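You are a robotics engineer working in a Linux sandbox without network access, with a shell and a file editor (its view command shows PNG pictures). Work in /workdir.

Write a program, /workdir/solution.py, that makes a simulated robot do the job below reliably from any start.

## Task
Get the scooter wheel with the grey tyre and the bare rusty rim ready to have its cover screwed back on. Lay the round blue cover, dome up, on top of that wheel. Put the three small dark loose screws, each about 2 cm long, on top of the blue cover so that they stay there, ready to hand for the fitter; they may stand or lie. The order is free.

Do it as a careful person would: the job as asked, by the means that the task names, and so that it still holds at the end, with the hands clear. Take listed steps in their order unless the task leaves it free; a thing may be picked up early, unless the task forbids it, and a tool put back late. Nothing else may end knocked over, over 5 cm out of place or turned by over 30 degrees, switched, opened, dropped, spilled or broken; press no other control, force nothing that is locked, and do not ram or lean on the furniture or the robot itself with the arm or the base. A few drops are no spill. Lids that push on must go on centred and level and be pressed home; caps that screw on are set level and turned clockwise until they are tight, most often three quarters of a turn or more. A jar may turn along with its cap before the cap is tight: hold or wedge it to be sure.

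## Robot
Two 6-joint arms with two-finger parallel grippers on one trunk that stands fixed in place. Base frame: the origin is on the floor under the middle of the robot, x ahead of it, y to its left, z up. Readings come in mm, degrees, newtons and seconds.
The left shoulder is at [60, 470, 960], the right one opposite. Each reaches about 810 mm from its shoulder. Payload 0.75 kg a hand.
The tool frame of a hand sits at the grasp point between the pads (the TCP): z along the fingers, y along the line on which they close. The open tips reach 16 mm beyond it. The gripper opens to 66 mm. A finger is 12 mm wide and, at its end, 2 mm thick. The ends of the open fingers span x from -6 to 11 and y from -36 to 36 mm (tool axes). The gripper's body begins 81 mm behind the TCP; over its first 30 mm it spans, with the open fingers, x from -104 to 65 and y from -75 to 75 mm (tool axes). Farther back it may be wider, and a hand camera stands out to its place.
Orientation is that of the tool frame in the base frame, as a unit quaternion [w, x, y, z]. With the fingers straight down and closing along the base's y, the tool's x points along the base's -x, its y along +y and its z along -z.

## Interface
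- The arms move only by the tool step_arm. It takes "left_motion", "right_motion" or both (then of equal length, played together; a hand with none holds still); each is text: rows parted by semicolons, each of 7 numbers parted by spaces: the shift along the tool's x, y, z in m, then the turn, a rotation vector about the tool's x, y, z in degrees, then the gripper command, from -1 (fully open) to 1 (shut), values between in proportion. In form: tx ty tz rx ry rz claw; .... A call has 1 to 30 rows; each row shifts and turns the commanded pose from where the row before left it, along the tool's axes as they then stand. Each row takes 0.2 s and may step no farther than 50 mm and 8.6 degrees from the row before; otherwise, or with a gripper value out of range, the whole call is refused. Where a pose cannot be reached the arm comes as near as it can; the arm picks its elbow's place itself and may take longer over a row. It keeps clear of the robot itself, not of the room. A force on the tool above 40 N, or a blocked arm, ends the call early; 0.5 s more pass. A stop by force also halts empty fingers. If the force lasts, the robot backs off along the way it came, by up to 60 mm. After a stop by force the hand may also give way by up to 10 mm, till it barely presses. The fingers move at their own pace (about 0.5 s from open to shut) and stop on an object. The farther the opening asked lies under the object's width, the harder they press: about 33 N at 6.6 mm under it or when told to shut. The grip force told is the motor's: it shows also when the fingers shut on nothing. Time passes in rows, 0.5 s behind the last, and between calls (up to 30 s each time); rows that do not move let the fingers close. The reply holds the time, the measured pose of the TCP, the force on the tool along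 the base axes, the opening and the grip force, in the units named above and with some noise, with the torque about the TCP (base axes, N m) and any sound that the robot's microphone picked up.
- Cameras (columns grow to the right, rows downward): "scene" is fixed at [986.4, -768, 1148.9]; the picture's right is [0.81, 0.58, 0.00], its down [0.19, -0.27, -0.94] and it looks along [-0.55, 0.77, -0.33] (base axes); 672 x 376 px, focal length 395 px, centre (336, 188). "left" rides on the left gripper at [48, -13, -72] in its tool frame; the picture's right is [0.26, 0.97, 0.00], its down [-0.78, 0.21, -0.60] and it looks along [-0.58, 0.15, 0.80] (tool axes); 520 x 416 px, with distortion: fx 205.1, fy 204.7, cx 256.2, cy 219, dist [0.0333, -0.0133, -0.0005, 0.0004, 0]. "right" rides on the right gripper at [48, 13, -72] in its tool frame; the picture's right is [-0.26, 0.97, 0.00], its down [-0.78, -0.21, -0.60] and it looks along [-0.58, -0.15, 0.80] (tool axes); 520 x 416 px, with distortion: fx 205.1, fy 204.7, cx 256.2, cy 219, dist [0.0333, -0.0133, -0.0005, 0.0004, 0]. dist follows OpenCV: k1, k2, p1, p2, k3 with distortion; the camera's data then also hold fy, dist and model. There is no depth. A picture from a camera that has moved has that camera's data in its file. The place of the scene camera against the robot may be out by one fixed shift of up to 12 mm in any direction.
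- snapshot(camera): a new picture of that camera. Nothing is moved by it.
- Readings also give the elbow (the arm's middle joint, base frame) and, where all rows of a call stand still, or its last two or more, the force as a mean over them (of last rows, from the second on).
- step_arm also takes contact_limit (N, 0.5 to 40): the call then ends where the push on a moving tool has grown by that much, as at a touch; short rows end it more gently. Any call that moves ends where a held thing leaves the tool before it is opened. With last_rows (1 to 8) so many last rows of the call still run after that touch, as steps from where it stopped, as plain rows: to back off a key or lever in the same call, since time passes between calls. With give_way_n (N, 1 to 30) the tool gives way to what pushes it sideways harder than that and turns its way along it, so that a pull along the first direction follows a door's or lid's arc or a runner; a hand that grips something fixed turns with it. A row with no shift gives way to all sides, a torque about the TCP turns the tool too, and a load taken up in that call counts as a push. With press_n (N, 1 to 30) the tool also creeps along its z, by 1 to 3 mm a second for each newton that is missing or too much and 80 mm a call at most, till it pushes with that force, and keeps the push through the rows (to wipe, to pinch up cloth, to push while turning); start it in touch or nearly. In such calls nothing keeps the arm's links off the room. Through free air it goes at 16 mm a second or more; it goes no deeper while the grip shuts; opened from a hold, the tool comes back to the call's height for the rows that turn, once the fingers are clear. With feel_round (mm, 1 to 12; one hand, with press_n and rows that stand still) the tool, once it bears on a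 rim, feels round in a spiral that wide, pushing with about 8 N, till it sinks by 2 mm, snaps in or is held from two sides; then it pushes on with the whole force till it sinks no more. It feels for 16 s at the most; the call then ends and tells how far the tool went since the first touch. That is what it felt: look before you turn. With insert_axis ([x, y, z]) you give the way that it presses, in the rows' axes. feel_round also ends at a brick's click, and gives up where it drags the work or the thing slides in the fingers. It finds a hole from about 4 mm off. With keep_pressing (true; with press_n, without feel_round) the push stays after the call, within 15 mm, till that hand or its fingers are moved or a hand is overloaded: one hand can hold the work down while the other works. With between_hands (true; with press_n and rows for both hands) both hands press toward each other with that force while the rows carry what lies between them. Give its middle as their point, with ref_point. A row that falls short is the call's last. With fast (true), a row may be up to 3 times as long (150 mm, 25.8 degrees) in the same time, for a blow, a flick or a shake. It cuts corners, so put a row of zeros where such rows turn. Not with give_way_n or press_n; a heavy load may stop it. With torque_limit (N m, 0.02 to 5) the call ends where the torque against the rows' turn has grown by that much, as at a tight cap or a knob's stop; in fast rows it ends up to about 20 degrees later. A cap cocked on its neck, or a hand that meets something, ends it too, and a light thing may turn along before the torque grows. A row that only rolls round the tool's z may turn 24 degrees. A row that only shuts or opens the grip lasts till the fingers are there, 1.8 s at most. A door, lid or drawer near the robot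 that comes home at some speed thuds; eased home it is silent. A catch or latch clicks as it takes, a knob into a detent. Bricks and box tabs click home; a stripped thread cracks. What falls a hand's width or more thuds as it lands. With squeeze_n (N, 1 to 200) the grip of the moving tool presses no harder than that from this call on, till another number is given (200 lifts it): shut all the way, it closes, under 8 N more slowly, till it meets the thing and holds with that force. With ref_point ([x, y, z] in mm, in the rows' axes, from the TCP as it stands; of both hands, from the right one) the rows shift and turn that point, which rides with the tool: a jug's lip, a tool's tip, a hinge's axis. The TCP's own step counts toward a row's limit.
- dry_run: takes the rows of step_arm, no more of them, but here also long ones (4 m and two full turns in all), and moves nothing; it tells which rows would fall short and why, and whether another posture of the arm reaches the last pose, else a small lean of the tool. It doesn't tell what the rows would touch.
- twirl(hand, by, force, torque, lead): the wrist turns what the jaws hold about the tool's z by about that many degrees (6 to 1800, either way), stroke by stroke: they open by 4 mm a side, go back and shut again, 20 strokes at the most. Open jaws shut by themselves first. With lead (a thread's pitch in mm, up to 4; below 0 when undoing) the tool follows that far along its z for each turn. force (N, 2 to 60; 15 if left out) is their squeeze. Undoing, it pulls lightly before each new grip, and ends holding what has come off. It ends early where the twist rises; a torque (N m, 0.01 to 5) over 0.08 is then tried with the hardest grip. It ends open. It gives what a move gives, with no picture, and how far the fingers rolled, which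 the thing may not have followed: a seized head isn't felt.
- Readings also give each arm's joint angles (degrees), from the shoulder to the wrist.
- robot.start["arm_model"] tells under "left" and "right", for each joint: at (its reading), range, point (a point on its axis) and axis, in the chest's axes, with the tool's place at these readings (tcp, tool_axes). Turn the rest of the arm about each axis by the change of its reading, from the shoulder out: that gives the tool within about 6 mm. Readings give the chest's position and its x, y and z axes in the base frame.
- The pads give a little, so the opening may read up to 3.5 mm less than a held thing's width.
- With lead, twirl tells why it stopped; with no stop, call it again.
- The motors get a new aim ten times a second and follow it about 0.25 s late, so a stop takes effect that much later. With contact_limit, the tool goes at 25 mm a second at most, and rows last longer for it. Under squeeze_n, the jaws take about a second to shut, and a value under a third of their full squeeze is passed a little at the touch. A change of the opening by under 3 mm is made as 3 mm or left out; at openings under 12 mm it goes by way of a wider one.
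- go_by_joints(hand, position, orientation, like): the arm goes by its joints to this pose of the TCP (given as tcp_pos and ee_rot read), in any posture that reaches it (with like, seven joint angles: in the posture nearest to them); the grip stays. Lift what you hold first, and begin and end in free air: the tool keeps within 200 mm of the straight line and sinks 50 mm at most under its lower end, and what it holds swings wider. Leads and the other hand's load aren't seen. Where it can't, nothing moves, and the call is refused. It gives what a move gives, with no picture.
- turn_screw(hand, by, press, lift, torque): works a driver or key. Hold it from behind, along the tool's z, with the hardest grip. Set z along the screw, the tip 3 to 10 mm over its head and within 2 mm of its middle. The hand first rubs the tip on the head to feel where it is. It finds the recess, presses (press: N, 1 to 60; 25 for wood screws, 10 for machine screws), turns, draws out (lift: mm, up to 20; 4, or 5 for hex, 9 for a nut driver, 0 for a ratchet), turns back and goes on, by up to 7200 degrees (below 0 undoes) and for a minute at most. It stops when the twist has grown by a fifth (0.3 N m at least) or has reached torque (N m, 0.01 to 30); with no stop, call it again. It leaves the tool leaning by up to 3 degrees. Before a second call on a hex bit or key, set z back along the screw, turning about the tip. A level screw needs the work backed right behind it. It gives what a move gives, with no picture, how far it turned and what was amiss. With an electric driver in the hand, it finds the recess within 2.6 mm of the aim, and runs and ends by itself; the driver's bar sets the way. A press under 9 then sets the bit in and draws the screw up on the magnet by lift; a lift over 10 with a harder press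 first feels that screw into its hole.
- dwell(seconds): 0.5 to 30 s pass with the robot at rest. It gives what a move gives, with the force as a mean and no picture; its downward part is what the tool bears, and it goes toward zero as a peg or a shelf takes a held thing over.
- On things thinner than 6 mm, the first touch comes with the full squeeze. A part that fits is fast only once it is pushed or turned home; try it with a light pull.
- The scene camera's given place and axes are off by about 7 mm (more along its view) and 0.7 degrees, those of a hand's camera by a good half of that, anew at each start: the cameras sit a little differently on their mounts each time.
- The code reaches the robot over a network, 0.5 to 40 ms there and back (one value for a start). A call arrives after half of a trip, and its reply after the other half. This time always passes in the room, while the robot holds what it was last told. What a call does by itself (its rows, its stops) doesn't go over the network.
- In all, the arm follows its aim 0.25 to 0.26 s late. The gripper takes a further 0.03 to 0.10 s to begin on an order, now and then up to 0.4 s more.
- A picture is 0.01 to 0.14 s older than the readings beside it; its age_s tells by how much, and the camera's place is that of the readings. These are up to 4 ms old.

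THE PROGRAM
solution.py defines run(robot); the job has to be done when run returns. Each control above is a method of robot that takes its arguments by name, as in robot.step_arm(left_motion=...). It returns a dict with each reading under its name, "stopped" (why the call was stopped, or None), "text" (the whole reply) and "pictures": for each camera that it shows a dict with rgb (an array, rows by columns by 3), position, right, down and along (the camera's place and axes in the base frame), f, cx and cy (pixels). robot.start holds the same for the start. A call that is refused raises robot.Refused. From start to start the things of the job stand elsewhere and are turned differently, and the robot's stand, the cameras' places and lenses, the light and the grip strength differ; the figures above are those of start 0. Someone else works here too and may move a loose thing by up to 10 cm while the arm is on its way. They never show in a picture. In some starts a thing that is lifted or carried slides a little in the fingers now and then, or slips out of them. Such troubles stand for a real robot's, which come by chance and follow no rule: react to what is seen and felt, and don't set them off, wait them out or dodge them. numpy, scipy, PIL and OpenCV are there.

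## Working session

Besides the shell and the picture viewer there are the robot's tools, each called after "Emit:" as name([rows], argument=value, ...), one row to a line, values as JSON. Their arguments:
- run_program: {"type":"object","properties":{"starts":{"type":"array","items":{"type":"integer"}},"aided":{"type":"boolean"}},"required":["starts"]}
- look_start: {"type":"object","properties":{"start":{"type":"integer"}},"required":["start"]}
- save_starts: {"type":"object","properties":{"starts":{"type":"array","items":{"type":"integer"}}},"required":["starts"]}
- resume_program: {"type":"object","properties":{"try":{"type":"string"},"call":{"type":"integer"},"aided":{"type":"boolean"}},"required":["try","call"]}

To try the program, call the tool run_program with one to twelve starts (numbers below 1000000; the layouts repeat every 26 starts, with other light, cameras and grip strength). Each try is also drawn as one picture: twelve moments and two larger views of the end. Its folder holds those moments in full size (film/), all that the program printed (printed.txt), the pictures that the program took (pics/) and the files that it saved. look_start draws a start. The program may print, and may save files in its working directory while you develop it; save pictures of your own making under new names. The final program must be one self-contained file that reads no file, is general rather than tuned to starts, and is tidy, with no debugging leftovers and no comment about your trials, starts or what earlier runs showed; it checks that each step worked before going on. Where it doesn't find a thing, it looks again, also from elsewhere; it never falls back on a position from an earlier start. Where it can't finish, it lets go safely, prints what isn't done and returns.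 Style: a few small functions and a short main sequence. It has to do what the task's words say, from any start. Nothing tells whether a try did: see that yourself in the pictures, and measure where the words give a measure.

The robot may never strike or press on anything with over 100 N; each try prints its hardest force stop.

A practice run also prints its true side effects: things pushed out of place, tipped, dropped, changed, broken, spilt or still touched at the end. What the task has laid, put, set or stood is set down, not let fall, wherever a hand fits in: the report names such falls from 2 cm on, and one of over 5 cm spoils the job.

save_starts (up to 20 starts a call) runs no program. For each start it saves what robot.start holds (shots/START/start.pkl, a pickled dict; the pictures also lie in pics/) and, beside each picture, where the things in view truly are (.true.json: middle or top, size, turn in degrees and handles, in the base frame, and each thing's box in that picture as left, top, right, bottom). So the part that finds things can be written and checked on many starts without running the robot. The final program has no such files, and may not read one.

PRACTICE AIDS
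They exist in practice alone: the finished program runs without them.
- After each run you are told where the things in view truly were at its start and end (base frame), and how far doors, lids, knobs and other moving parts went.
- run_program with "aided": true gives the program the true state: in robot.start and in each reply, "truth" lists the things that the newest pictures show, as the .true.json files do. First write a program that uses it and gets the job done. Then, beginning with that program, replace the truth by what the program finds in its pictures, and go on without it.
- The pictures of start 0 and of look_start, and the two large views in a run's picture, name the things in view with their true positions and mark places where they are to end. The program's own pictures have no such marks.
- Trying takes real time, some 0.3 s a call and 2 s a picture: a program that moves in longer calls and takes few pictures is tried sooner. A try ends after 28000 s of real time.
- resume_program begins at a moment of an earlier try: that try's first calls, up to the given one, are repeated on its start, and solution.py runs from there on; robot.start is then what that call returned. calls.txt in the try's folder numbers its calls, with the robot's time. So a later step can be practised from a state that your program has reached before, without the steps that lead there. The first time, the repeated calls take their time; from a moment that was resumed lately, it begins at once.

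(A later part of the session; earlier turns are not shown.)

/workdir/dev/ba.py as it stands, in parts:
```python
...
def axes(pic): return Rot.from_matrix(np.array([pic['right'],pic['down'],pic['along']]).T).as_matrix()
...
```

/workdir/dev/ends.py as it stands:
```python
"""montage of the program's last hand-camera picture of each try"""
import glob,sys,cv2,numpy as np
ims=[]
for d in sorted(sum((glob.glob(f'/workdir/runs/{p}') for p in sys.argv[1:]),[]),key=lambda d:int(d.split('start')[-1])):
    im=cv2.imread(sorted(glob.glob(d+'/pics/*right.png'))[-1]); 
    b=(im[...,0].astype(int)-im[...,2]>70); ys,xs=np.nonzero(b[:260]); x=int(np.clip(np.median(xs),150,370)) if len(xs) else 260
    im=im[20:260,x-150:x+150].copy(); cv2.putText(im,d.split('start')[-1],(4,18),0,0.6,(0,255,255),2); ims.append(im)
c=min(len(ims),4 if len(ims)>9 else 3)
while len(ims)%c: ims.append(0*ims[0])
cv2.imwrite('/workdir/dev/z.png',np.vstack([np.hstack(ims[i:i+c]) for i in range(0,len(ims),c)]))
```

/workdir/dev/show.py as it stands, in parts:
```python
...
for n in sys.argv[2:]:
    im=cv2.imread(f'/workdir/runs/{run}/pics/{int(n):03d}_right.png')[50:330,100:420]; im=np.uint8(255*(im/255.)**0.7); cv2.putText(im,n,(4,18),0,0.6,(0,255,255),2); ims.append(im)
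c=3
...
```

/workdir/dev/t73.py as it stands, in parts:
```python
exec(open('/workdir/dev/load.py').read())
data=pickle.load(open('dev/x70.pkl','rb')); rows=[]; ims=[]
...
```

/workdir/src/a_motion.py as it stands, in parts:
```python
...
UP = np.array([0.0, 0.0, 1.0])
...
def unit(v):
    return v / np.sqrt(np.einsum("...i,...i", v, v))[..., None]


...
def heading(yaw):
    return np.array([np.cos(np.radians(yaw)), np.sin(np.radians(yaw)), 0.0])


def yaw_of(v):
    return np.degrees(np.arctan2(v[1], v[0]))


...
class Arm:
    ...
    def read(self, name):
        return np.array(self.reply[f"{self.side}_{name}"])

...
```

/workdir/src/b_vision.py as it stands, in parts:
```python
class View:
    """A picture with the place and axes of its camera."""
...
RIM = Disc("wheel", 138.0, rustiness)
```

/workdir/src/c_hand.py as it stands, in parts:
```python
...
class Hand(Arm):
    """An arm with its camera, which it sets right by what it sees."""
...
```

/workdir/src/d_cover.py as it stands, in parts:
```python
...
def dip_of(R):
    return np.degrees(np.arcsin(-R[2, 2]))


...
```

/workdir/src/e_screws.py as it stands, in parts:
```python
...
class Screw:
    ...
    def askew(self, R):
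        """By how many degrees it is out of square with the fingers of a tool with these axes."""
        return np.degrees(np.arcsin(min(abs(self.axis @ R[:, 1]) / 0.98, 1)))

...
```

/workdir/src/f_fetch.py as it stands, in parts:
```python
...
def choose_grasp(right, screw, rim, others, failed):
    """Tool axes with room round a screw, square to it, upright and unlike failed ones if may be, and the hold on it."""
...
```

```bash
cd /workdir && cat runs/045_*/printed.txt | head; python dev/ends.py '045_*'; grep -h TROUBLE runs/0[34]*/log.txt | head -3;  grep -h TROUBLE runs/0[34]*/log.txt | sed 's/.*TROUBLE//; s/|.*//; s/\[.*//' | cut -c1-70 | sort | uniq -c | sort -rn | head -20; head -5 runs/045_start2022/calls.txt | cut -c1-200
```

```text
[435] TROUBLE !! 582.9 stopped in row 5 (right hand): the force on the tool passed its limit at 40 N (the readings are from after the stop); the commanded pose is now the measured one []
[574] TROUBLE !! 753.8 stopped in row 3 (right hand): the force on the tool passed its limit at 40 N (the readings are from after the stop); the commanded pose is now the measured one []
[769] TROUBLE r223/219 107 L0.42 drawn13 gap19 r279 | r220/221 81 L0.44 the screw is not between the fingers | r220/221 81 L0.46 drawn13 gap13 r218 | r218/219 67 L0.43 stopped in row 5 (right hand): the f | r218/221 67 L0.43 the screw is not where it was seen | r218/221 67 L0.42 the screw is not where it was seen | r218/221 67 L0.44 stopped in row 3 (right hand): the f | r218/219 67 L0.44 the screw is not where it was seen | r218/219 67 L0.43 the screw is not where it was seen | r218/219 67 L0.39 the screw is not where it was seen | r218/219 67 L0.44 the screw is not between the fingers
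     10  a screw or its place is out of reach
      8  off 
      7  the screw is not where it was seen
      5  harness stopped in row 3 (right hand): the force on the tool passed i
      4  top 
      3  right r55 off 
      2  right r90 off 
      1  the screw is not between the fingers
      1  r270/279 17 L0.61 d9 GOT 
      1  r260/254 168 L0.62 GOT 
      1  r228/233 61 L0.60 GOT 
      1  r228/230 99 L0.41 d2 drawn r276 
      1  r228/227 97 L0.50 the screw is not where it was seen 
      1  r227/228 11 L0.18 d6 GOT 
      1  r227/222 141 L0.41 GOT 
      1  r224/214 168 L0.62 the screw is not where it was seen 
      1  r223/219 107 L0.42 drawn13 gap19 r279 
      1  r223/218 125 L0.37 d11 stopped in row 1 (right hand): the f 
      1  r223/218 106 L0.39 d10 drawn r274 
      1  r222/212 169 L0.55 GOT 
1 0.1 s snapshot
2 1.5 s go_by_joints
3 2.4 s step_arm
4 2.4 s snapshot
5 5.0 s step_arm
```

View /workdir/dev/z.png

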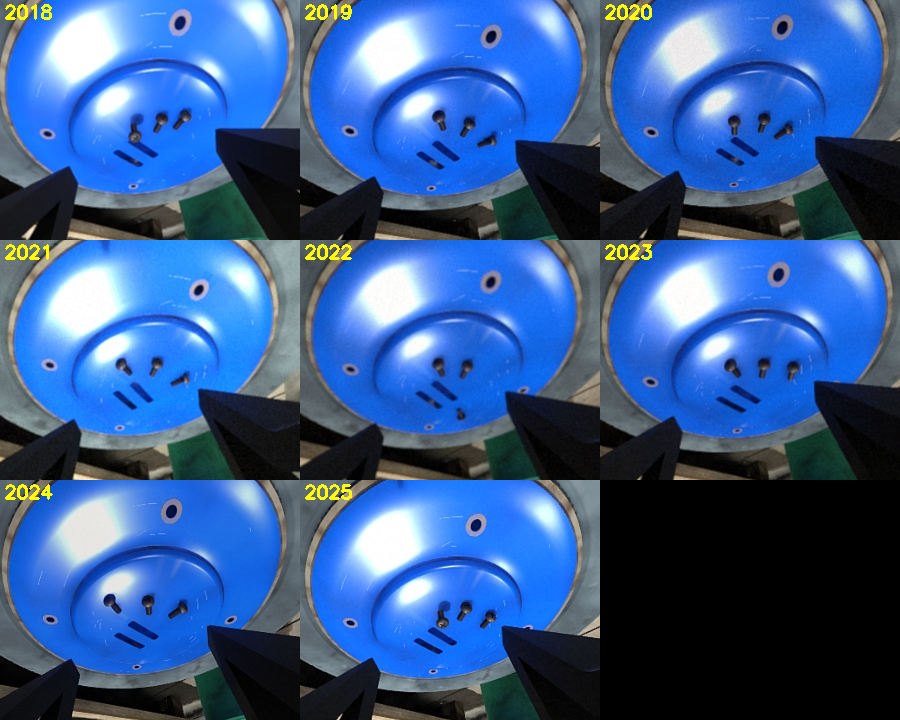

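```bash
cd /workdir && python - <<'E'
import glob,json,re,numpy as np
for d in sorted(glob.glob('runs/04[345]_start*'),key=lambda d:int(d.split('start')[-1])):
    out=[]
    for f in sorted(glob.glob(d+'/pics/*right.json')):
        j=json.load(open(f)); p=j['position']
        out.append((int(f.split('/')[-1][:3]),p[2]))
    s=''.join('L' if z<850 else ('m' if z<990 else '^') for n,z in out)
    print(d[-4:],len(out),s)
E
```

```text
2000 66 ^^m^^^^^^^^^mmmmmmmmmLLLmmmmmmmmmmmmmmmmmmmmmmmLLLmmmmmmmmmmmLLLmm
2001 55 ^^m^^^^^^^^^^mmmmmmmmmLLLmmmmmmmmmmmLLLmmmmmmmmmmmmLLmm
2002 54 ^^^^^^^^^^^^mmmmmmmmmLLLmmmmmmmmmmmLLLmmmmmmmmmmmLLLmm
2003 65 ^^^^^^^^^^^^mmmmmmmmmL^^mmmmmmmmmLLLmmmmmmmmmmmLLLmmmmmmmmmmmmLmm
2004 55 ^^m^^^^^^^^^mmmmmmmmmLLLmmmmmmmmmmmmLLLmmmmmmmmmmmLLLmm
2005 56 ^^^^^^^^^^^^^^mmmmmmmmmLLLmmmmmmmmmmmmLLmmmmmmmmmmmLLLmm
2006 69 ^^m^^^^^^^^^mmmmmmmmmL^mmmmmmmmmmLLLLLmmmmmmmmmmmmLLmmmmmmmmmmmmLLLmm
2007 69 ^^^^^^^^^^^^mmmmmmmmmLLLmmmmmmmmmmmLLLmmmmmmmmmmLLLLLLLmmmmmmmmmmLLmm
2008 55 ^^^^^^^^^^^^mmmmmmmmmLLLmmmmmmmmmmmmLLLmmmmmmmmmmmLLLmm
2009 54 ^^m^^^^^^^^^mmmmmmmmmLLLmmmmmmmmmmmmLLmmmmmmmmmmmLLLmm
2010 55 ^^^^^^^^^^^^mmmmmmmmmmLLmmmmmmmmmmmmLLLmmmmmmmmmmmLLLmm
2011 54 ^^^^^^^^^^^^mmmmmmmmmLLLmmmmmmmmmmmmLLmmmmmmmmmmmmLLmm
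2012 65 ^^^^^^^^^^^^mmmmmmmmmLLLmmmmmmmmmmmLLLmmmmmmmmmmmm^^mmmmmmmmmmLmm
2013 68 ^^^^^^^^^^^^mmmmmmmmmmLLLLLmmmmmmmmmmmmLLmmmmmmmmmmmL^^mmmmmmmmmLLmm
2014 66 ^^m^^^^^^^^^mmmmmmmmmLLLmmmmmmmmmmmmmmmmmmmmmmmmLLmmmmmmmmmmmLLLmm
2015 89 ^^^^^^^^^^^^mmmmmmmmmm^^mmmmmmmmmmLLmmmmmmmmmmmmLLmmmmmmmmmmLLLLLLLLmmmmmmmmmmmmmmmmmmLmm
2016 54 ^^m^^^^^^^^^mmmmmmmmmLLLmmmmmmmmmmmLLLmmmmmmmmmmmLLLmm
2017 56 ^^^^^^^^^^^^mmmmmmmmmLLLLmmmmmmmmmmmLLLmmmmmmmmmmmmLLLmm
2018 56 ^^^^^^^^^^^^mmmmmmmmmLLLmmmmmmmmmmmLLLmmmmmmmmmmmLLLLLmm
2019 69 ^^m^^^^^^^^^mmmmmmmmmLLLmmmmmmmmmmmmLLmmmmmmmmmmLLLLLLLmmmmmmmmmLLLmm
2020 69 ^^^^^^^^^^^^mmmmmmmmmLLLLmmmmmmmmmmmLmmmmmmmmmmmLLLmmmmmmmmmmmLLLLLmm
2021 55 ^^m^^^^^^^^^mmmmmmmmmLLLmmmmmmmmmmmLLLLmmmmmmmmmmmLLLmm
2022 90 ^^^^^^^^^^^^mmmmmmmmmLLLmmmmmmmmmmmmLLmmmmmmmmmmmLL^^mmmmmmmmLLLLLLLmmmmmmmmmmmmmmmmmLLLmm
2023 66 ^^m^^^^^^^^mmmmmmmmmmLLLmmmmmmmmmmmL^^mmmmmmmmmLLLmmmmmmmmmmmLLLmm
2024 55 ^^m^^^^^^^^^mmmmmmmmmmLLmmmmmmmmmmmmLLLmmmmmmmmmmmLLLmm
2025 67 ^^^^^^^^^^^^mmmmmmmmmLLLmmmmmmmmmmmLLLLmmmmmmmmmmmLmmmmmmmmmmmLLLmm
```

```bash
cd /workdir && python - <<'E'
import glob,cv2,numpy as np
rows=[]
for d,a in (('044_start2015',19),('045_start2022',47),('045_start2023',33),('045_start2020',34),('045_start2025',48)):
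    f=sorted(glob.glob(f'runs/{d}/pics/*right.png'))[a:a+4]
    ims=[]
    for p in f:
        im=cv2.imread(p)[90:330,110:410]; im=np.uint8(255*(im/255.)**0.7); cv2.putText(im,d[-4:]+' '+p[-13:-10],(4,18),0,0.6,(0,255,255),2); ims.append(im)
    rows.append(np.hstack(ims))
cv2.imwrite('dev/z.png',np.vstack(rows))
E
```

```text
(no output)
```

View /workdir/dev/z.png

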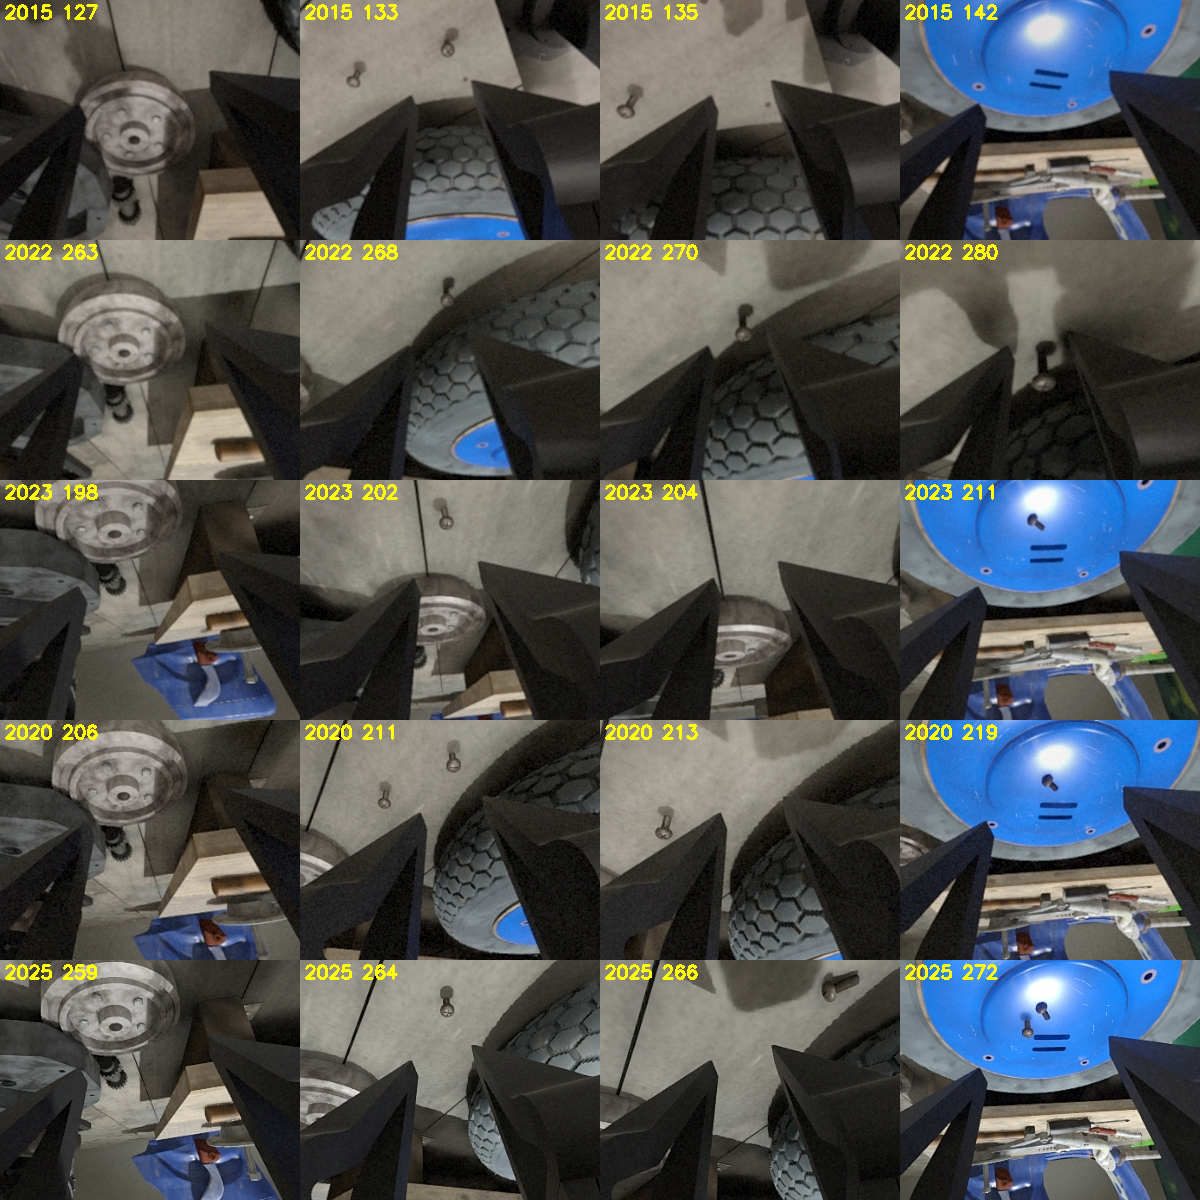

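```bash
cd /workdir && sed -n 262,300p runs/045_start2022/calls.txt | tr '\n' ';'; python - <<'E'
import glob,cv2,numpy as np
f=sorted(glob.glob(f'runs/045_start2022/pics/*right.png'))
print([p[-13:-10] for p in f[48:]])
sel=f[50:54]+f[54:58]+f[-6:-2]
ims=[]
for p in sel:
    im=cv2.imread(p)[30:330,60:460]; im=cv2.resize(np.uint8(255*(im/255.)**0.7),(320,240)); cv2.putText(im,p[-13:-10],(4,18),0,0.6,(0,255,255),2); ims.append(im)
cv2.imwrite('dev/z.png',np.vstack([np.hstack(ims[i:i+4]) for i in range(0,12,4)]))
E
```

```text
262 374.4 s step_arm;263 374.5 s snapshot;264 376.2 s step_arm;265 376.2 s snapshot;266 378.0 s step_arm;267 378.0 s snapshot;268 379.7 s step_arm;269 379.8 s snapshot;270 381.5 s step_arm;271 381.6 s snapshot;272 382.5 s step_arm;273 403.4 s step_arm;274 405.9 s step_arm;275 406.0 s snapshot;276 407.5 s step_arm;277 407.5 s snapshot;278 409.1 s step_arm;279 409.1 s snapshot;280 410.8 s step_arm;281 410.8 s snapshot;282 412.6 s step_arm;283 412.6 s snapshot;284 414.4 s step_arm;285 414.4 s snapshot;286 415.9 s step_arm;287 415.9 s snapshot;288 419.0 s step_arm;289 439.9 s step_arm;290 441.6 s step_arm;291 441.6 s snapshot;292 443.4 s step_arm;293 443.4 s snapshot;294 445.1 s step_arm;295 445.1 s snapshot;296 446.9 s step_arm;297 446.9 s snapshot;298 448.7 s step_arm;299 448.7 s snapshot;300 450.4 s step_arm;['268', '270', '280', '288', '291', '295', '297', '299', '301', '303', '305', '307', '309', '314', '316', '318', '320', '322', '324', '326', '331', '333', '335', '337', '339', '341', '343', '345', '350', '352', '354', '356', '358', '360', '362', '364', '369', '371', '381', '387', '408', '411']
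```

View /workdir/dev/z.png

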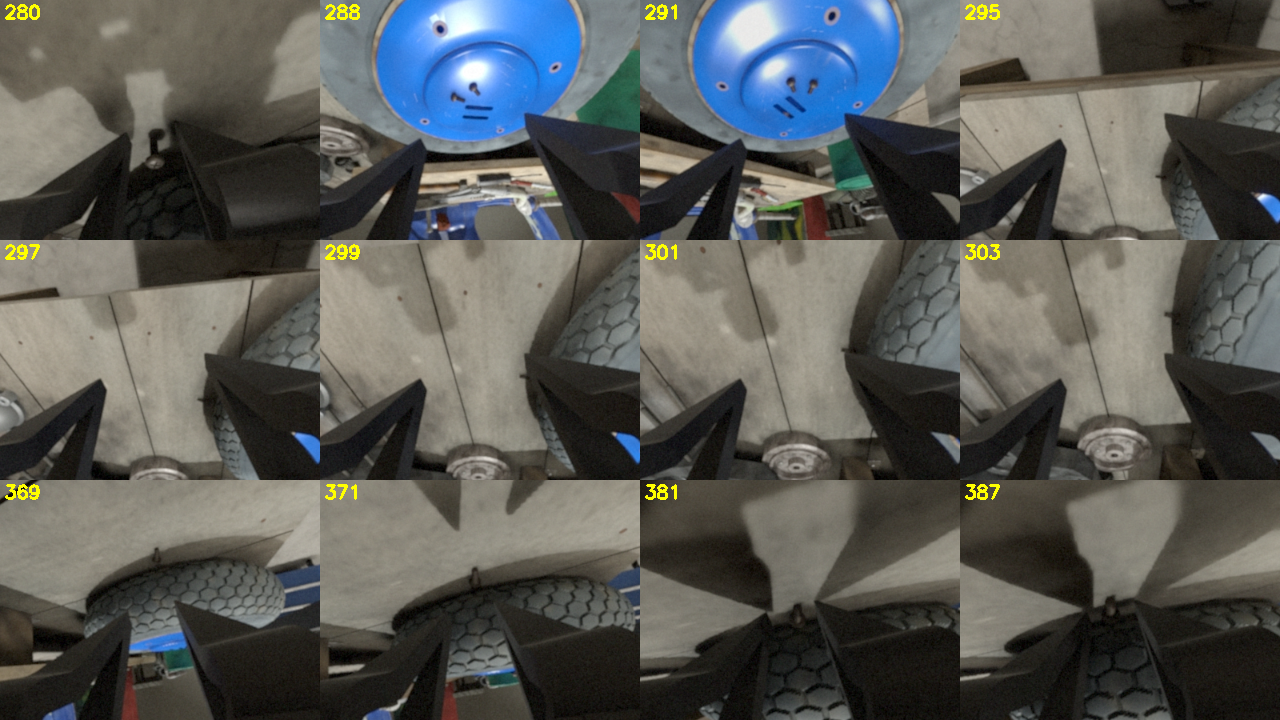

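```bash
cd /workdir && python - <<'E'
import glob,re
calls=[l.split() for l in open('runs/045_start2022/calls.txt')]
snaps=[i for i,c in enumerate(calls) if c[-1]=='snapshot']
pics=sorted(p for p in glob.glob('runs/045_start2022/pics/*.png') if '/000_' not in p)
print(len(snaps),len(pics))
k=[i for i,p in enumerate(pics) if '/280_' in p][0]
for c in calls[snaps[k]-2:snaps[k+1]+1]: print(' '.join(c))
E
cat runs/045_start2022/pics/280_right.json | head -c 600; ls runs/045_start2022
```

```text
99 99
242 345.9 s step_arm
243 346.9 s step_arm
244 346.9 s snapshot
245 348.9 s step_arm
246 351.7 s step_arm
247 354.2 s step_arm
248 356.5 s step_arm
249 358.4 s go_by_joints
250 360.0 s step_arm
251 360.0 s snapshot
{"position": [459.9, -324.7, 795.0], "right": [-0.7571, 0.6487, 0.0774], "down": [0.4344, 0.4113, 0.8013], "along": [0.488, 0.6403, -0.5932], "f": 205.1, "cx": 256.2, "cy": 219.0, "fy": 204.7, "dist": [0.0333, -0.0133, -0.0005, 0.0004, 0], "model": "radial", "age_s": 0.036}calls.txt
film
film.png
pics
printed.txt
solution.py
```

Emit:
run_program(starts=[31415,92653,58979,323846,264338,327950,288419,716939,937510,582097,494459,230781])

```text
start 31415: the program ran to its end; ended at 373 s after 280 calls; force stops 0; side effects: none; picture: runs/046_start31415/film.png
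truly, at the start (base frame, mm): wheel cover middle [550.0, 340.0, 901.0], turned -90.0 degrees; scooter wheel middle [520.0, 30.0, 767.0], turned -90.0 degrees; cover screw middle [516.0, -233.0, 730.0], turned 141.0 degrees; cover screw middle [442.0, -210.0, 730.0], turned -170.0 degrees; cover screw middle [592.0, -287.0, 730.0], turned 142.0 degrees; grease tin middle [550.0, 340.0, 809.0], turned -90.0 degrees
truly, at the end (base frame, mm): wheel cover middle [520.0, 30.0, 820.0], turned -68.0 degrees; scooter wheel middle [520.0, 30.0, 767.0], turned -90.0 degrees; cover screw middle [515.0, -16.0, 832.0], turned 171.0 degrees; cover screw middle [490.0, 1.0, 832.0], turned 135.0 degrees; cover screw middle [482.0, 29.0, 832.0], turned 102.0 degrees; grease tin middle [550.0, 340.0, 809.0], turned -90.0 degrees; clutch cover middle [506.0, -567.0, 740.0], turned -90.0 degrees; spark plug middle [691.0, 651.0, 926.0], turned -90.0 degrees; clutch bell middle [509.0, -686.0, 740.0], turned -90.0 degrees
truly, parts that move: wheel axle turns from 0 (shut) to 360 (open) degrees: 0 at the start, 0 to 0 on the way, 0 at the end

start 92653: the program ran to its end; ended at 422 s after 300 calls; force stops 0; side effects: none; picture: runs/046_start92653/film.png
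truly, at the start (base frame, mm): wheel cover middle [550.0, 340.0, 901.0], turned -90.0 degrees; scooter wheel middle [520.0, 30.0, 767.0], turned -90.0 degrees; cover screw middle [479.0, -215.0, 730.0], turned -108.0 degrees; cover screw middle [425.0, -212.0, 730.0], turned 175.0 degrees; cover screw middle [504.0, -360.0, 730.0], turned -53.0 degrees; spark plug middle [691.0, 651.0, 926.0], turned -90.0 degrees; old engine middle [736.0, 844.0, 852.0], turned -90.0 degrees
truly, at the end (base frame, mm): wheel cover middle [520.0, 30.0, 820.0], turned -69.0 degrees; scooter wheel middle [520.0, 30.0, 767.0], turned -90.0 degrees; cover screw middle [481.0, 21.0, 832.0], turned 111.0 degrees; cover screw middle [494.0, 1.0, 832.0], turned 162.0 degrees; cover screw middle [538.0, 70.0, 833.0], turned -63.0 degrees; grease tin middle [550.0, 340.0, 809.0], turned -90.0 degrees; clutch cover middle [506.0, -567.0, 740.0], turned -90.0 degrees; spark plug middle [691.0, 651.0, 926.0], turned -90.0 degrees; clutch bell middle [509.0, -686.0, 740.0], turned -90.0 degrees
truly, parts that move: wheel axle turns from 0 (shut) to 360 (open) degrees: 0 at the start, 0 to 0 on the way, 0 at the end

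start 58979: the program ran to its end; ended at 374 s after 268 calls; force stops 0; side effects: none; picture: runs/046_start58979/film.png
truly, at the start (base frame, mm): wheel cover middle [550.0, 290.0, 901.0], turned -90.0 degrees; scooter wheel middle [520.0, -20.0, 767.0], turned -90.0 degrees; cover screw middle [469.0, -259.0, 730.0], turned 74.0 degrees; cover screw middle [403.0, -296.0, 730.0], turned -55.0 degrees; cover screw middle [542.0, -338.0, 730.0], turned 113.0 degrees; spark plug middle [691.0, 601.0, 926.0], turned -90.0 degrees; old engine middle [736.0, 794.0, 852.0], turned -90.0 degrees
truly, at the end (base frame, mm): wheel cover middle [520.0, -20.0, 820.0], turned -71.0 degrees; scooter wheel middle [520.0, -20.0, 767.0], turned -90.0 degrees; grease tin middle [550.0, 290.0, 809.0], turned -90.0 degrees; spark plug middle [691.0, 601.0, 926.0], turned -90.0 degrees; clutch cover middle [506.0, -617.0, 740.0], turned -90.0 degrees
truly, parts that move: wheel axle turns from 0 (shut) to 360 (open) degrees: 0 at the start, 0 to 0 on the way, 0 at the end

start 323846: the program ran to its end; ended at 1385 s after 759 calls; force stops 0; side effects: none; picture: runs/046_start323846/film.png
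truly, at the start (base frame, mm): wheel cover middle [600.0, 340.0, 901.0], turned -90.0 degrees; scooter wheel middle [570.0, 30.0, 767.0], turned -90.0 degrees; cover screw middle [588.0, -221.0, 730.0], turned 31.0 degrees; cover screw middle [523.0, -232.0, 730.0], turned -103.0 degrees; cover screw middle [683.0, -255.0, 730.0], turned 144.0 degrees; old engine middle [786.0, 844.0, 852.0], turned -90.0 degrees; spark plug middle [741.0, 651.0, 926.0], turned -90.0 degrees
truly, at the end (base frame, mm): wheel cover middle [570.0, 30.0, 820.0], turned -66.0 degrees; scooter wheel middle [570.0, 30.0, 767.0], turned -90.0 degrees; cover screw middle [558.0, -13.0, 832.0], turned -10.0 degrees; cover screw middle [542.0, 7.0, 832.0], turned -67.0 degrees; grease tin middle [600.0, 340.0, 809.0], turned -90.0 degrees; clutch cover middle [556.0, -567.0, 740.0], turned -90.0 degrees; spark plug middle [741.0, 651.0, 926.0], turned -90.0 degrees
truly, parts that move: wheel axle turns from 0 (shut) to 360 (open) degrees: 0 at the start, 0 to 0 on the way, 0 at the end
Not done: the screws are not all on the cover (only 2 of the three screws are seen on the cover).

start 264338: the program ran to its end; ended at 361 s after 269 calls; force stops 0; side effects: none; picture: runs/046_start264338/film.png
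truly, at the start (base frame, mm): wheel cover middle [600.0, 240.0, 901.0], turned -90.0 degrees; scooter wheel middle [570.0, -70.0, 767.0], turned -90.0 degrees; cover screw middle [522.0, -318.0, 730.0], turned -171.0 degrees; cover screw middle [435.0, -333.0, 730.0], turned 64.0 degrees; cover screw middle [577.0, -388.0, 730.0], turned -79.0 degrees; old engine middle [786.0, 744.0, 852.0], turned -90.0 degrees; spark plug middle [741.0, 551.0, 926.0], turned -90.0 degrees
truly, at the end (base frame, mm): wheel cover middle [570.0, -70.0, 820.0], turned -70.0 degrees; scooter wheel middle [570.0, -70.0, 767.0], turned -90.0 degrees; cover screw middle [528.0, -62.0, 832.0], turned -125.0 degrees; cover screw middle [548.0, -98.0, 832.0], turned -15.0 degrees; cover screw middle [522.0, -85.0, 831.0], turned -63.0 degrees; spark plug middle [741.0, 551.0, 926.0], turned -90.0 degrees; grease tin middle [600.0, 240.0, 809.0], turned -90.0 degrees; clutch cover middle [556.0, -667.0, 740.0], turned -90.0 degrees
truly, parts that move: wheel axle turns from 0 (shut) to 360 (open) degrees: 0 at the start, 0 to 0 on the way, 0 at the end

start 327950: the program ran to its end; ended at 384 s after 283 calls; force stops 0; side effects: none; picture: runs/046_start327950/film.png
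truly, at the start (base frame, mm): wheel cover middle [500.0, 290.0, 901.0], turned -90.0 degrees; scooter wheel middle [470.0, -20.0, 767.0], turned -90.0 degrees; cover screw middle [516.0, -334.0, 730.0], turned 87.0 degrees; cover screw middle [405.0, -258.0, 730.0], turned 2.0 degrees; cover screw middle [578.0, -349.0, 730.0], turned 53.0 degrees; grease tin middle [500.0, 290.0, 809.0], turned -90.0 degrees; screwdriver middle [724.0, 115.0, 865.0], turned 6.0 degrees
truly, at the end (base frame, mm): wheel cover middle [470.0, -20.0, 820.0], turned -76.0 degrees; scooter wheel middle [470.0, -20.0, 767.0], turned -90.0 degrees; cover screw middle [442.0, -12.0, 833.0], turned 75.0 degrees; cover screw middle [441.0, -42.0, 832.0], turned -48.0 degrees; cover screw middle [458.0, -68.0, 832.0], turned 164.0 degrees; spark plug middle [641.0, 601.0, 926.0], turned -90.0 degrees; grease tin middle [500.0, 290.0, 809.0], turned -90.0 degrees; clutch cover middle [456.0, -617.0, 740.0], turned -90.0 degrees; clutch bell middle [459.0, -737.0, 740.0], turned -90.0 degrees
truly, parts that move: wheel axle turns from 0 (shut) to 360 (open) degrees: 0 at the start, 0 to 0 on the way, 0 at the end

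start 288419: the program ran to its end; ended at 370 s after 276 calls; force stops 0; side effects: none; picture: runs/046_start288419/film.png
truly, at the start (base frame, mm): wheel cover middle [600.0, 290.0, 901.0], turned -90.0 degrees; scooter wheel middle [570.0, -20.0, 767.0], turned -90.0 degrees; cover screw middle [584.0, -294.0, 730.0], turned -3.0 degrees; cover screw middle [469.0, -266.0, 730.0], turned 34.0 degrees; cover screw middle [692.0, -338.0, 730.0], turned -160.0 degrees; spark plug middle [741.0, 601.0, 926.0], turned -90.0 degrees; old engine middle [786.0, 794.0, 852.0], turned -90.0 degrees
truly, at the end (base frame, mm): wheel cover middle [570.0, -20.0, 820.0], turned -68.0 degrees; scooter wheel middle [570.0, -20.0, 767.0], turned -90.0 degrees; cover screw middle [549.0, 25.0, 831.0], turned -152.0 degrees; cover screw middle [533.0, -35.0, 832.0], turned -49.0 degrees; cover screw middle [552.0, -61.0, 832.0], turned 167.0 degrees; grease tin middle [600.0, 290.0, 809.0], turned -90.0 degrees; clutch cover middle [556.0, -617.0, 740.0], turned -90.0 degrees; spark plug middle [741.0, 601.0, 926.0], turned -90.0 degrees
truly, parts that move: wheel axle turns from 0 (shut) to 360 (open) degrees: 0 at the start, 0 to 0 on the way, 0 at the end

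start 716939: the program ran to its end; ended at 427 s after 295 calls; force stops 0; side effects: none; picture: runs/046_start716939/film.png
truly, at the start (base frame, mm): wheel cover middle [550.0, 340.0, 901.0], turned -90.0 degrees; scooter wheel middle [520.0, 30.0, 767.0], turned -90.0 degrees; cover screw middle [479.0, -215.0, 730.0], turned -108.0 degrees; cover screw middle [425.0, -212.0, 730.0], turned 175.0 degrees; cover screw middle [504.0, -360.0, 730.0], turned -53.0 degrees; spark plug middle [691.0, 651.0, 926.0], turned -90.0 degrees; old engine middle [736.0, 844.0, 852.0], turned -90.0 degrees
truly, at the end (base frame, mm): wheel cover middle [520.0, 30.0, 820.0], turned -68.0 degrees; scooter wheel middle [520.0, 30.0, 767.0], turned -90.0 degrees; cover screw middle [484.0, 29.0, 833.0], turned -114.0 degrees; grease tin middle [550.0, 340.0, 809.0], turned -90.0 degrees; clutch cover middle [506.0, -567.0, 740.0], turned -90.0 degrees; spark plug middle [691.0, 651.0, 926.0], turned -90.0 degrees; clutch bell middle [509.0, -686.0, 740.0], turned -90.0 degrees
truly, parts that move: wheel axle turns from 0 (shut) to 360 (open) degrees: 0 at the start, 0 to 0 on the way, 0 at the end

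start 937510: the program ran to its end; ended at 439 s after 305 calls; force stops 0; side effects: none; picture: runs/046_start937510/film.png
truly, at the start (base frame, mm): wheel cover middle [500.0, 240.0, 901.0], turned -90.0 degrees; scooter wheel middle [470.0, -70.0, 767.0], turned -90.0 degrees; cover screw middle [420.0, -310.0, 730.0], turned -108.0 degrees; cover screw middle [345.0, -319.0, 730.0], turned -91.0 degrees; cover screw middle [466.0, -419.0, 730.0], turned 93.0 degrees; spark plug middle [641.0, 551.0, 926.0], turned -90.0 degrees; old engine middle [686.0, 744.0, 852.0], turned -90.0 degrees
truly, at the end (base frame, mm): wheel cover middle [470.0, -70.0, 820.0], turned -78.0 degrees; scooter wheel middle [470.0, -70.0, 767.0], turned -90.0 degrees; cover screw middle [449.0, -103.0, 832.0], turned -46.0 degrees; cover screw middle [439.0, -48.0, 833.0], turned 56.0 degrees; cover screw middle [435.0, -79.0, 832.0], turned 105.0 degrees; spark plug middle [641.0, 551.0, 926.0], turned -90.0 degrees; grease tin middle [500.0, 240.0, 809.0], turned -90.0 degrees; clutch cover middle [456.0, -667.0, 740.0], turned -90.0 degrees
truly, parts that move: wheel axle turns from 0 (shut) to 360 (open) degrees: 0 at the start, 0 to 0 on the way, 0 at the end

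start 582097: the program ran to its end; ended at 384 s after 286 calls; force stops 0; side effects: none; picture: runs/046_start582097/film.png
truly, at the start (base frame, mm): wheel cover middle [500.0, 240.0, 901.0], turned -90.0 degrees; scooter wheel middle [470.0, -70.0, 767.0], turned -90.0 degrees; cover screw middle [490.0, -378.0, 730.0], turned -66.0 degrees; cover screw middle [407.0, -314.0, 730.0], turned 104.0 degrees; grease tin middle [500.0, 240.0, 809.0], turned -90.0 degrees; screwdriver middle [724.0, 65.0, 865.0], turned 6.0 degrees
truly, at the end (base frame, mm): wheel cover middle [470.0, -70.0, 820.0], turned -79.0 degrees; scooter wheel middle [470.0, -70.0, 767.0], turned -90.0 degrees; cover screw middle [436.0, -60.0, 833.0], turned -102.0 degrees; cover screw middle [436.0, -90.0, 832.0], turned -32.0 degrees; cover screw middle [449.0, -111.0, 832.0], turned 136.0 degrees; spark plug middle [641.0, 551.0, 926.0], turned -90.0 degrees; grease tin middle [500.0, 240.0, 809.0], turned -90.0 degrees; clutch cover middle [456.0, -667.0, 740.0], turned -90.0 degrees
truly, parts that move: wheel axle turns from 0 (shut) to 360 (open) degrees: 0 at the start, 0 to 0 on the way, 0 at the end

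start 494459: the program ran to its end; ended at 434 s after 314 calls; force stops 0; side effects: none; picture: runs/046_start494459/film.png
truly, at the start (base frame, mm): wheel cover middle [550.0, 240.0, 901.0], turned -90.0 degrees; scooter wheel middle [520.0, -70.0, 767.0], turned -90.0 degrees; cover screw middle [481.0, -346.0, 730.0], turned 96.0 degrees; cover screw middle [377.0, -357.0, 730.0], turned -113.0 degrees; cover screw middle [661.0, -398.0, 730.0], turned -33.0 degrees; spark plug middle [691.0, 551.0, 926.0], turned -90.0 degrees; old engine middle [736.0, 744.0, 852.0], turned -90.0 degrees
truly, at the end (base frame, mm): wheel cover middle [520.0, -70.0, 820.0], turned -74.0 degrees; scooter wheel middle [520.0, -70.0, 767.0], turned -90.0 degrees; cover screw middle [492.0, -104.0, 832.0], turned 124.0 degrees; spark plug middle [691.0, 551.0, 926.0], turned -90.0 degrees; grease tin middle [550.0, 240.0, 809.0], turned -90.0 degrees; clutch cover middle [506.0, -667.0, 740.0], turned -90.0 degrees
truly, parts that move: wheel axle turns from 0 (shut) to 360 (open) degrees: 0 at the start, 0 to 0 on the way, 0 at the end

start 230781: the program ran to its end; ended at 492 s after 326 calls; force stops 0; side effects: none; picture: runs/046_start230781/film.png
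truly, at the start (base frame, mm): wheel cover middle [550.0, 340.0, 901.0], turned -90.0 degrees; scooter wheel middle [520.0, 30.0, 767.0], turned -90.0 degrees; cover screw middle [474.0, -223.0, 730.0], turned -5.0 degrees; cover screw middle [381.0, -235.0, 730.0], turned -51.0 degrees; cover screw middle [546.0, -300.0, 730.0], turned -104.0 degrees; spark plug middle [691.0, 651.0, 926.0], turned -90.0 degrees; old engine middle [736.0, 844.0, 852.0], turned -90.0 degrees
truly, at the end (base frame, mm): wheel cover middle [520.0, 30.0, 820.0], turned -70.0 degrees; scooter wheel middle [520.0, 30.0, 767.0], turned -90.0 degrees; cover screw middle [510.0, -5.0, 833.0], turned -11.0 degrees; cover screw middle [489.0, 12.0, 832.0], turned -63.0 degrees; cover screw middle [473.0, 34.0, 832.0], turned -82.0 degrees; grease tin middle [550.0, 340.0, 809.0], turned -90.0 degrees; clutch cover middle [506.0, -567.0, 740.0], turned -90.0 degrees; spark plug middle [691.0, 651.0, 926.0], turned -90.0 degrees; clutch bell middle [509.0, -687.0, 740.0], turned -90.0 degrees
truly, parts that move: wheel axle turns from 0 (shut) to 360 (open) degrees: 0 at the start, 0 to 0 on the way, 0 at the end
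```

```bash
cd /workdir && python dev/ends.py '046_*' && cp dev/z.png dev/z1.png && python - <<'E'
import glob,json,cv2,numpy as np
d='runs/046_start323846'
f=sorted(glob.glob(d+'/pics/*right.json'))
P=[json.load(open(x))['position'] for x in f]
print(''.join('L' if p[2]<850 else ('m' if p[2]<990 else '^') for p in P))
print([(i,f[i][-14:-11],[int(v) for v in p]) for i,p in enumerate(P) if p[2]<850][:50])
E
```

```text
^^^^^^^^^^^^mmmmmmmmmLLLmmmmmmmmmmmL^^mmmmmmmmmLLLmmmmmmmmmmmmmmmmmmmmmmmmmmmmmmLLLLLLmmmmmmmmmmLLLLLLmmmmmmmmmmLLLLLLmmmmmmmmmmmmmmmmmmmmmmmmmLLLLLLmmmmmmmmmmmmmmmmmmmmmmmmmLLLLLLmmmmmmmmmmmmmmmmmmmmmmmmmLLLLLLmmmmmmmmmmmmmmmmmmmmmmmmmLLLLLLmmmmmmmmmmmmmmmmm
[(21, '134', [463, -281, 840]), (22, '144', [470, -272, 795]), (23, '150', [468, -273, 804]), (35, '202', [575, -277, 812]), (47, '237', [558, -291, 843]), (48, '248', [562, -282, 795]), (49, '255', [562, -282, 804]), (80, '361', [378, -241, 807]), (81, '363', [418, -268, 806]), (82, '365', [462, -287, 804]), (83, '367', [505, -299, 805]), (84, '369', [555, -306, 805]), (85, '371', [588, -303, 805]), (96, '404', [378, -242, 808]), (97, '406', [417, -268, 806]), (98, '409', [461, -287, 804]), (99, '411', [505, -299, 805]), (100, '413', [553, -306, 804]), (101, '415', [588, -303, 805]), (112, '448', [380, -242, 808]), (113, '450', [416, -267, 805]), (114, '452', [460, -286, 804]), (115, '454', [507, -300, 805]), (116, '456', [554, -305, 805]), (117, '458', [588, -302, 805]), (143, '527', [378, -241, 809]), (144, '529', [417, -267, 805]), (145, '531', [460, -287, 805]), (146, '533', [505, -298, 805]), (147, '535', [554, -306, 805]), (148, '537', [588, -304, 804]), (174, '605', [379, -241, 808]), (175, '607', [417, -267, 806]), (176, '609', [461, -287, 806]), (177, '611', [506, -299, 805]), (178, '613',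 [554, -306, 804]), (179, '615', [587, -304, 803]), (205, '682', [379, -240, 808]), (206, '684', [418, -267, 806]), (207, '686', [462, -286, 805]), (208, '688', [506, -299, 805]), (209, '690', [554, -307, 804]), (210, '692', [587, -304, 805]), (236, '759', [379, -241, 809]), (237, '761', [416, -268, 805]), (238, '763', [460, -287, 804]), (239, '765', [506, -299, 805]), (240, '767', [553, -306, 805]), (241, '769', [588, -303, 804])]
```

View /workdir/dev/z1.png

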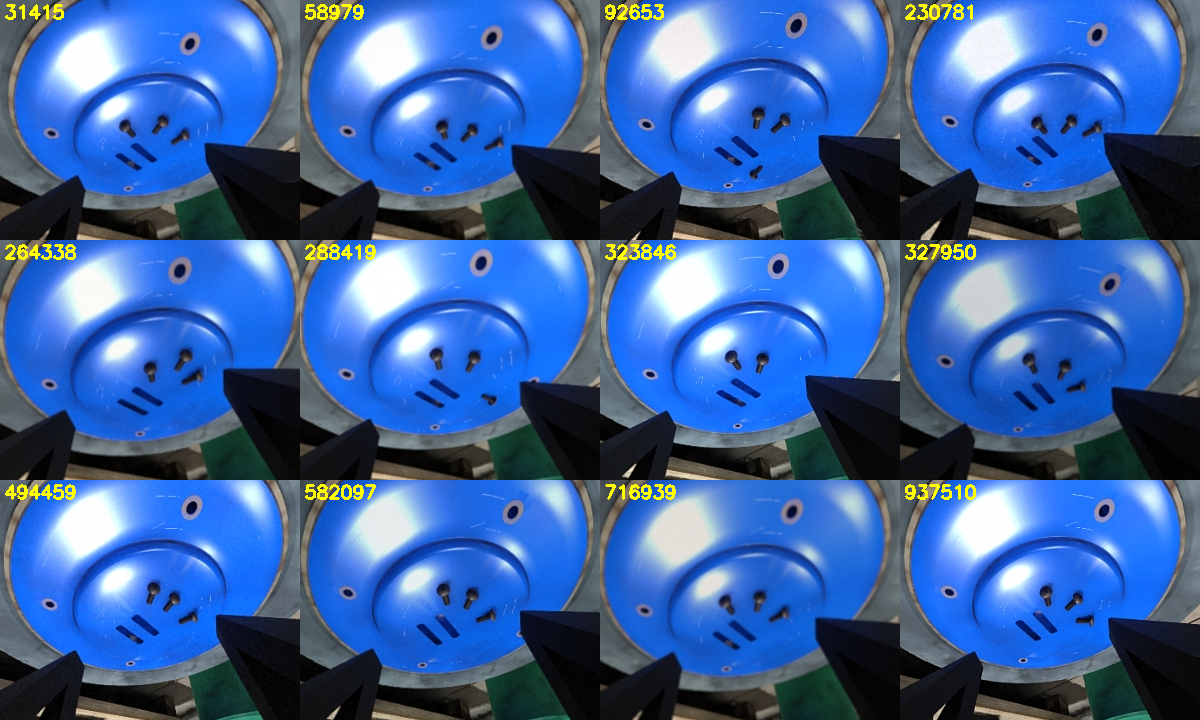

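```bash
cd /workdir && python - <<'E'
import glob,json,cv2,numpy as np
d='runs/046_start323846'
f=sorted(glob.glob(d+'/pics/*right.png'))
ims=[]
for i in (34,35,57,58,59,85):
    p=f[i]; im=cv2.imread(p); im=np.uint8(255*(im/255.)**0.7); cv2.putText(im,p[-13:-10]+str([int(v) for v in json.load(open(p[:-3]+'json'))['position']]),(4,18),0,0.6,(0,255,255),2); ims.append(im[:340])
cv2.imwrite('dev/z.png',np.vstack([np.hstack(ims[i:i+3]) for i in range(0,6,3)]))
E
cat dev/load.py
```

```text
import glob,pickle,json,sys,time
exec(''.join(open(f).read() for f in sorted(glob.glob('/workdir/src/[a-y]*.py'))))
np.set_printoptions(precision=1,suppress=True,linewidth=200,sign=' ')
def snaps(run):
    L=[]; f=open(f'/workdir/runs/{run}/log.pkl','rb')
    while f.peek(1): L.append(pickle.load(f))
    if isinstance(L[0],list): L=L[0]
    return L,[e for e in L if e['tag']=='snap']
def grid_of(ims,cols):
    h=max(i.shape[0] for i in ims); w=max(i.shape[1] for i in ims)
    ims=[cv2.copyMakeBorder(i,0,h-i.shape[0],0,w-i.shape[1],0) for i in ims]
    while len(ims)%cols: ims.append(np.zeros_like(ims[0]))
    return np.vstack([np.hstack(ims[i:i+cols]) for i in range(0,len(ims),cols)])
def save(ims,cols,name='z'): cv2.imwrite(f'/workdir/dev/{name}.png',np.clip(np.nan_to_num(grid_of(ims,cols)),0,255).astype(np.uint8)[:,:,::-1])
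def dots(im,uv,col=(255,0,0),sc=1):
    for u,v in np.atleast_2d(uv): cv2.circle(im,(int(round((u+.5)*sc-.5)),int(round((v+.5)*sc-.5))),1,col,-1)
class Fake:
    def __init__(s,L): s.start=L[0]['r']
    def snapshot(s,camera): return dict(pictures={camera:s.pic})
def shot(H,e):
    H.robot.pic=e['pic']; H.reply=e['r']; return H.snapshot()
def things(r,name): return [np.array(x['centre']) for x in r['truth'] if x['name']==name]
def log(*a,**k): pass
def sweeps(run):
    """(hand, rim, views, true screws in the hand's frame) for each recorded sweep"""
    L,S=snaps(run); H=Hand(Fake(L),'right'); out=[]
    for i,e in enumerate(L):
        if e['tag']=='note' and e['what']=='sweep':
            H.lens,H.offset=e['lens'],e['offset']; j=next((j for j in range(i+1,len(L)) if L[j]['tag']=='note'),len(L))
            V=[H.cleared(shot(H,x)) for x in L[i:j] if x['tag']=='snap']; rim=e['a'][0]
            W=things(L[0]['r'],'scooter wheel')[0]; T={}
            for x in L[i:j+2]:
                for t in x.get('truth') or []:
                    if t['name']=='cover screw': T[tuple(t['centre'])]=t['tilt']
            out.append((H,rim,V,[(np.array(c)+rim-W-[0,0,41],t) for c,t in T.items()]))
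    return out
def sweeps(run):
    L,S=snaps(run); out=[]; W=things(L[0]['r'],'scooter wheel')[0]
    for i,e in enumerate(L):
        if e['tag']=='note' and e['what']=='sweep':
            H=Hand(Fake(L),'right'); H.lens,H.offset=e['lens'],e['offset']; j=next((j for j in range(i+1,len(L)) if L[j]['tag']=='note'),len(L))
            rim=replace(RIM,centre=e['a'][0],normal=UP); V=[H.cleared(shot(H,x)) for x in L[i:j] if x['tag']=='snap']; T={}
            for x in L[i:j+2]:
                for t in x.get('truth') or []:
                    if t['name']=='cover screw' and t['centre'][2]<800: T[tuple(t['centre'])]=t['tilt']
            out.append((H,rim,V,[(np.array(c)+rim.centre-W-[0,0,41],t) for c,t in T.items()]))
    return out
```

View /workdir/dev/z.png

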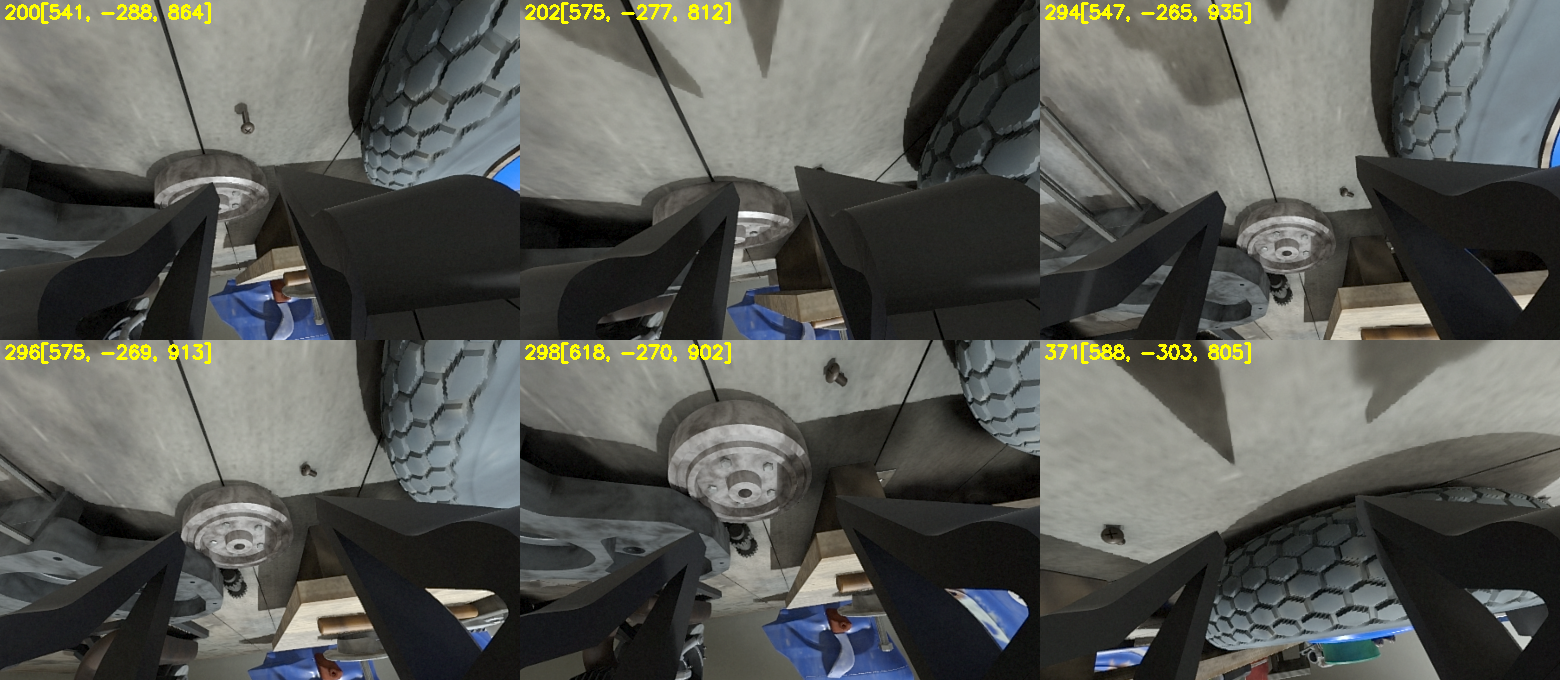

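```bash
cd /workdir && ls shots | head -3; cat > dev/t60.py <<'E'
exec(open('/workdir/dev/load.py').read())
class R0: start=pickle.load(open(sorted(glob.glob('/workdir/shots/*/start.pkl'))[0],'rb'))
H=Hand(R0,'right')
d='/workdir/runs/046_start323846/pics/'
def V(n):
    j=json.load(open(d+n+'_right.json')); j['rgb']=cv2.imread(d+n+'_right.png')[...,::-1]; return View(j)
for n,uv in (('200',(243,110)),('296',(308,131)),('298',(316,34)),('371',(73,195))):
    v=V(n); x=(np.array(uv)-v.centre)/v.focal; x=x/(1+0.0333*(x@x)-0.0133*(x@x)**2); r=v.axes@np.r_[x,1]; print(n,v.origin+r*(724-v.origin[2])/r[2])
rim=replace(RIM,centre=np.array([570,30,810.]),normal=UP)
print(H.shoulder)
for x,y in ((720,-230),(740,-220),(750,-215),(760,-210),(775,-215),(780,-255)):
    out=[]
    for yaw in (0,30,60,100):
        s=Screw(np.array([x,y,726.]),6,unit(heading(yaw)-0.2*UP),0.5)
        try:
            R,h=choose_grasp(H,s,rim,[],[]); out.append((round(yaw_of(-R[:,0])),round(90-dip_of(R)),round(s.askew(R)),h))
        except Trouble as t: out.append(None)
    print(x,y,round(np.linalg.norm(s.head-H.shoulder)),out)
E
python dev/t60.py
```

```text
0
1
10
200 [ 668.  -263.3  724. ]
296 [ 721.5 -211.5  724. ]
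298 [ 722.1 -210.8  724. ]
371 [ 717.9 -210.3  724. ]
[  60.  -470.1  960. ]
720 -230 740 [(30, 40, 30, 2), (30, 40, 0, 2), (40, 44, 20, 2), (30, 44, 70, 2)]
740 -220 761 [None, None, None, None]
750 -215 772 [None, None, None, None]
760 -210 783 [None, None, None, None]
775 -215 794 [None, None, None, None]
780 -255 787 [None, None, None, None]
```

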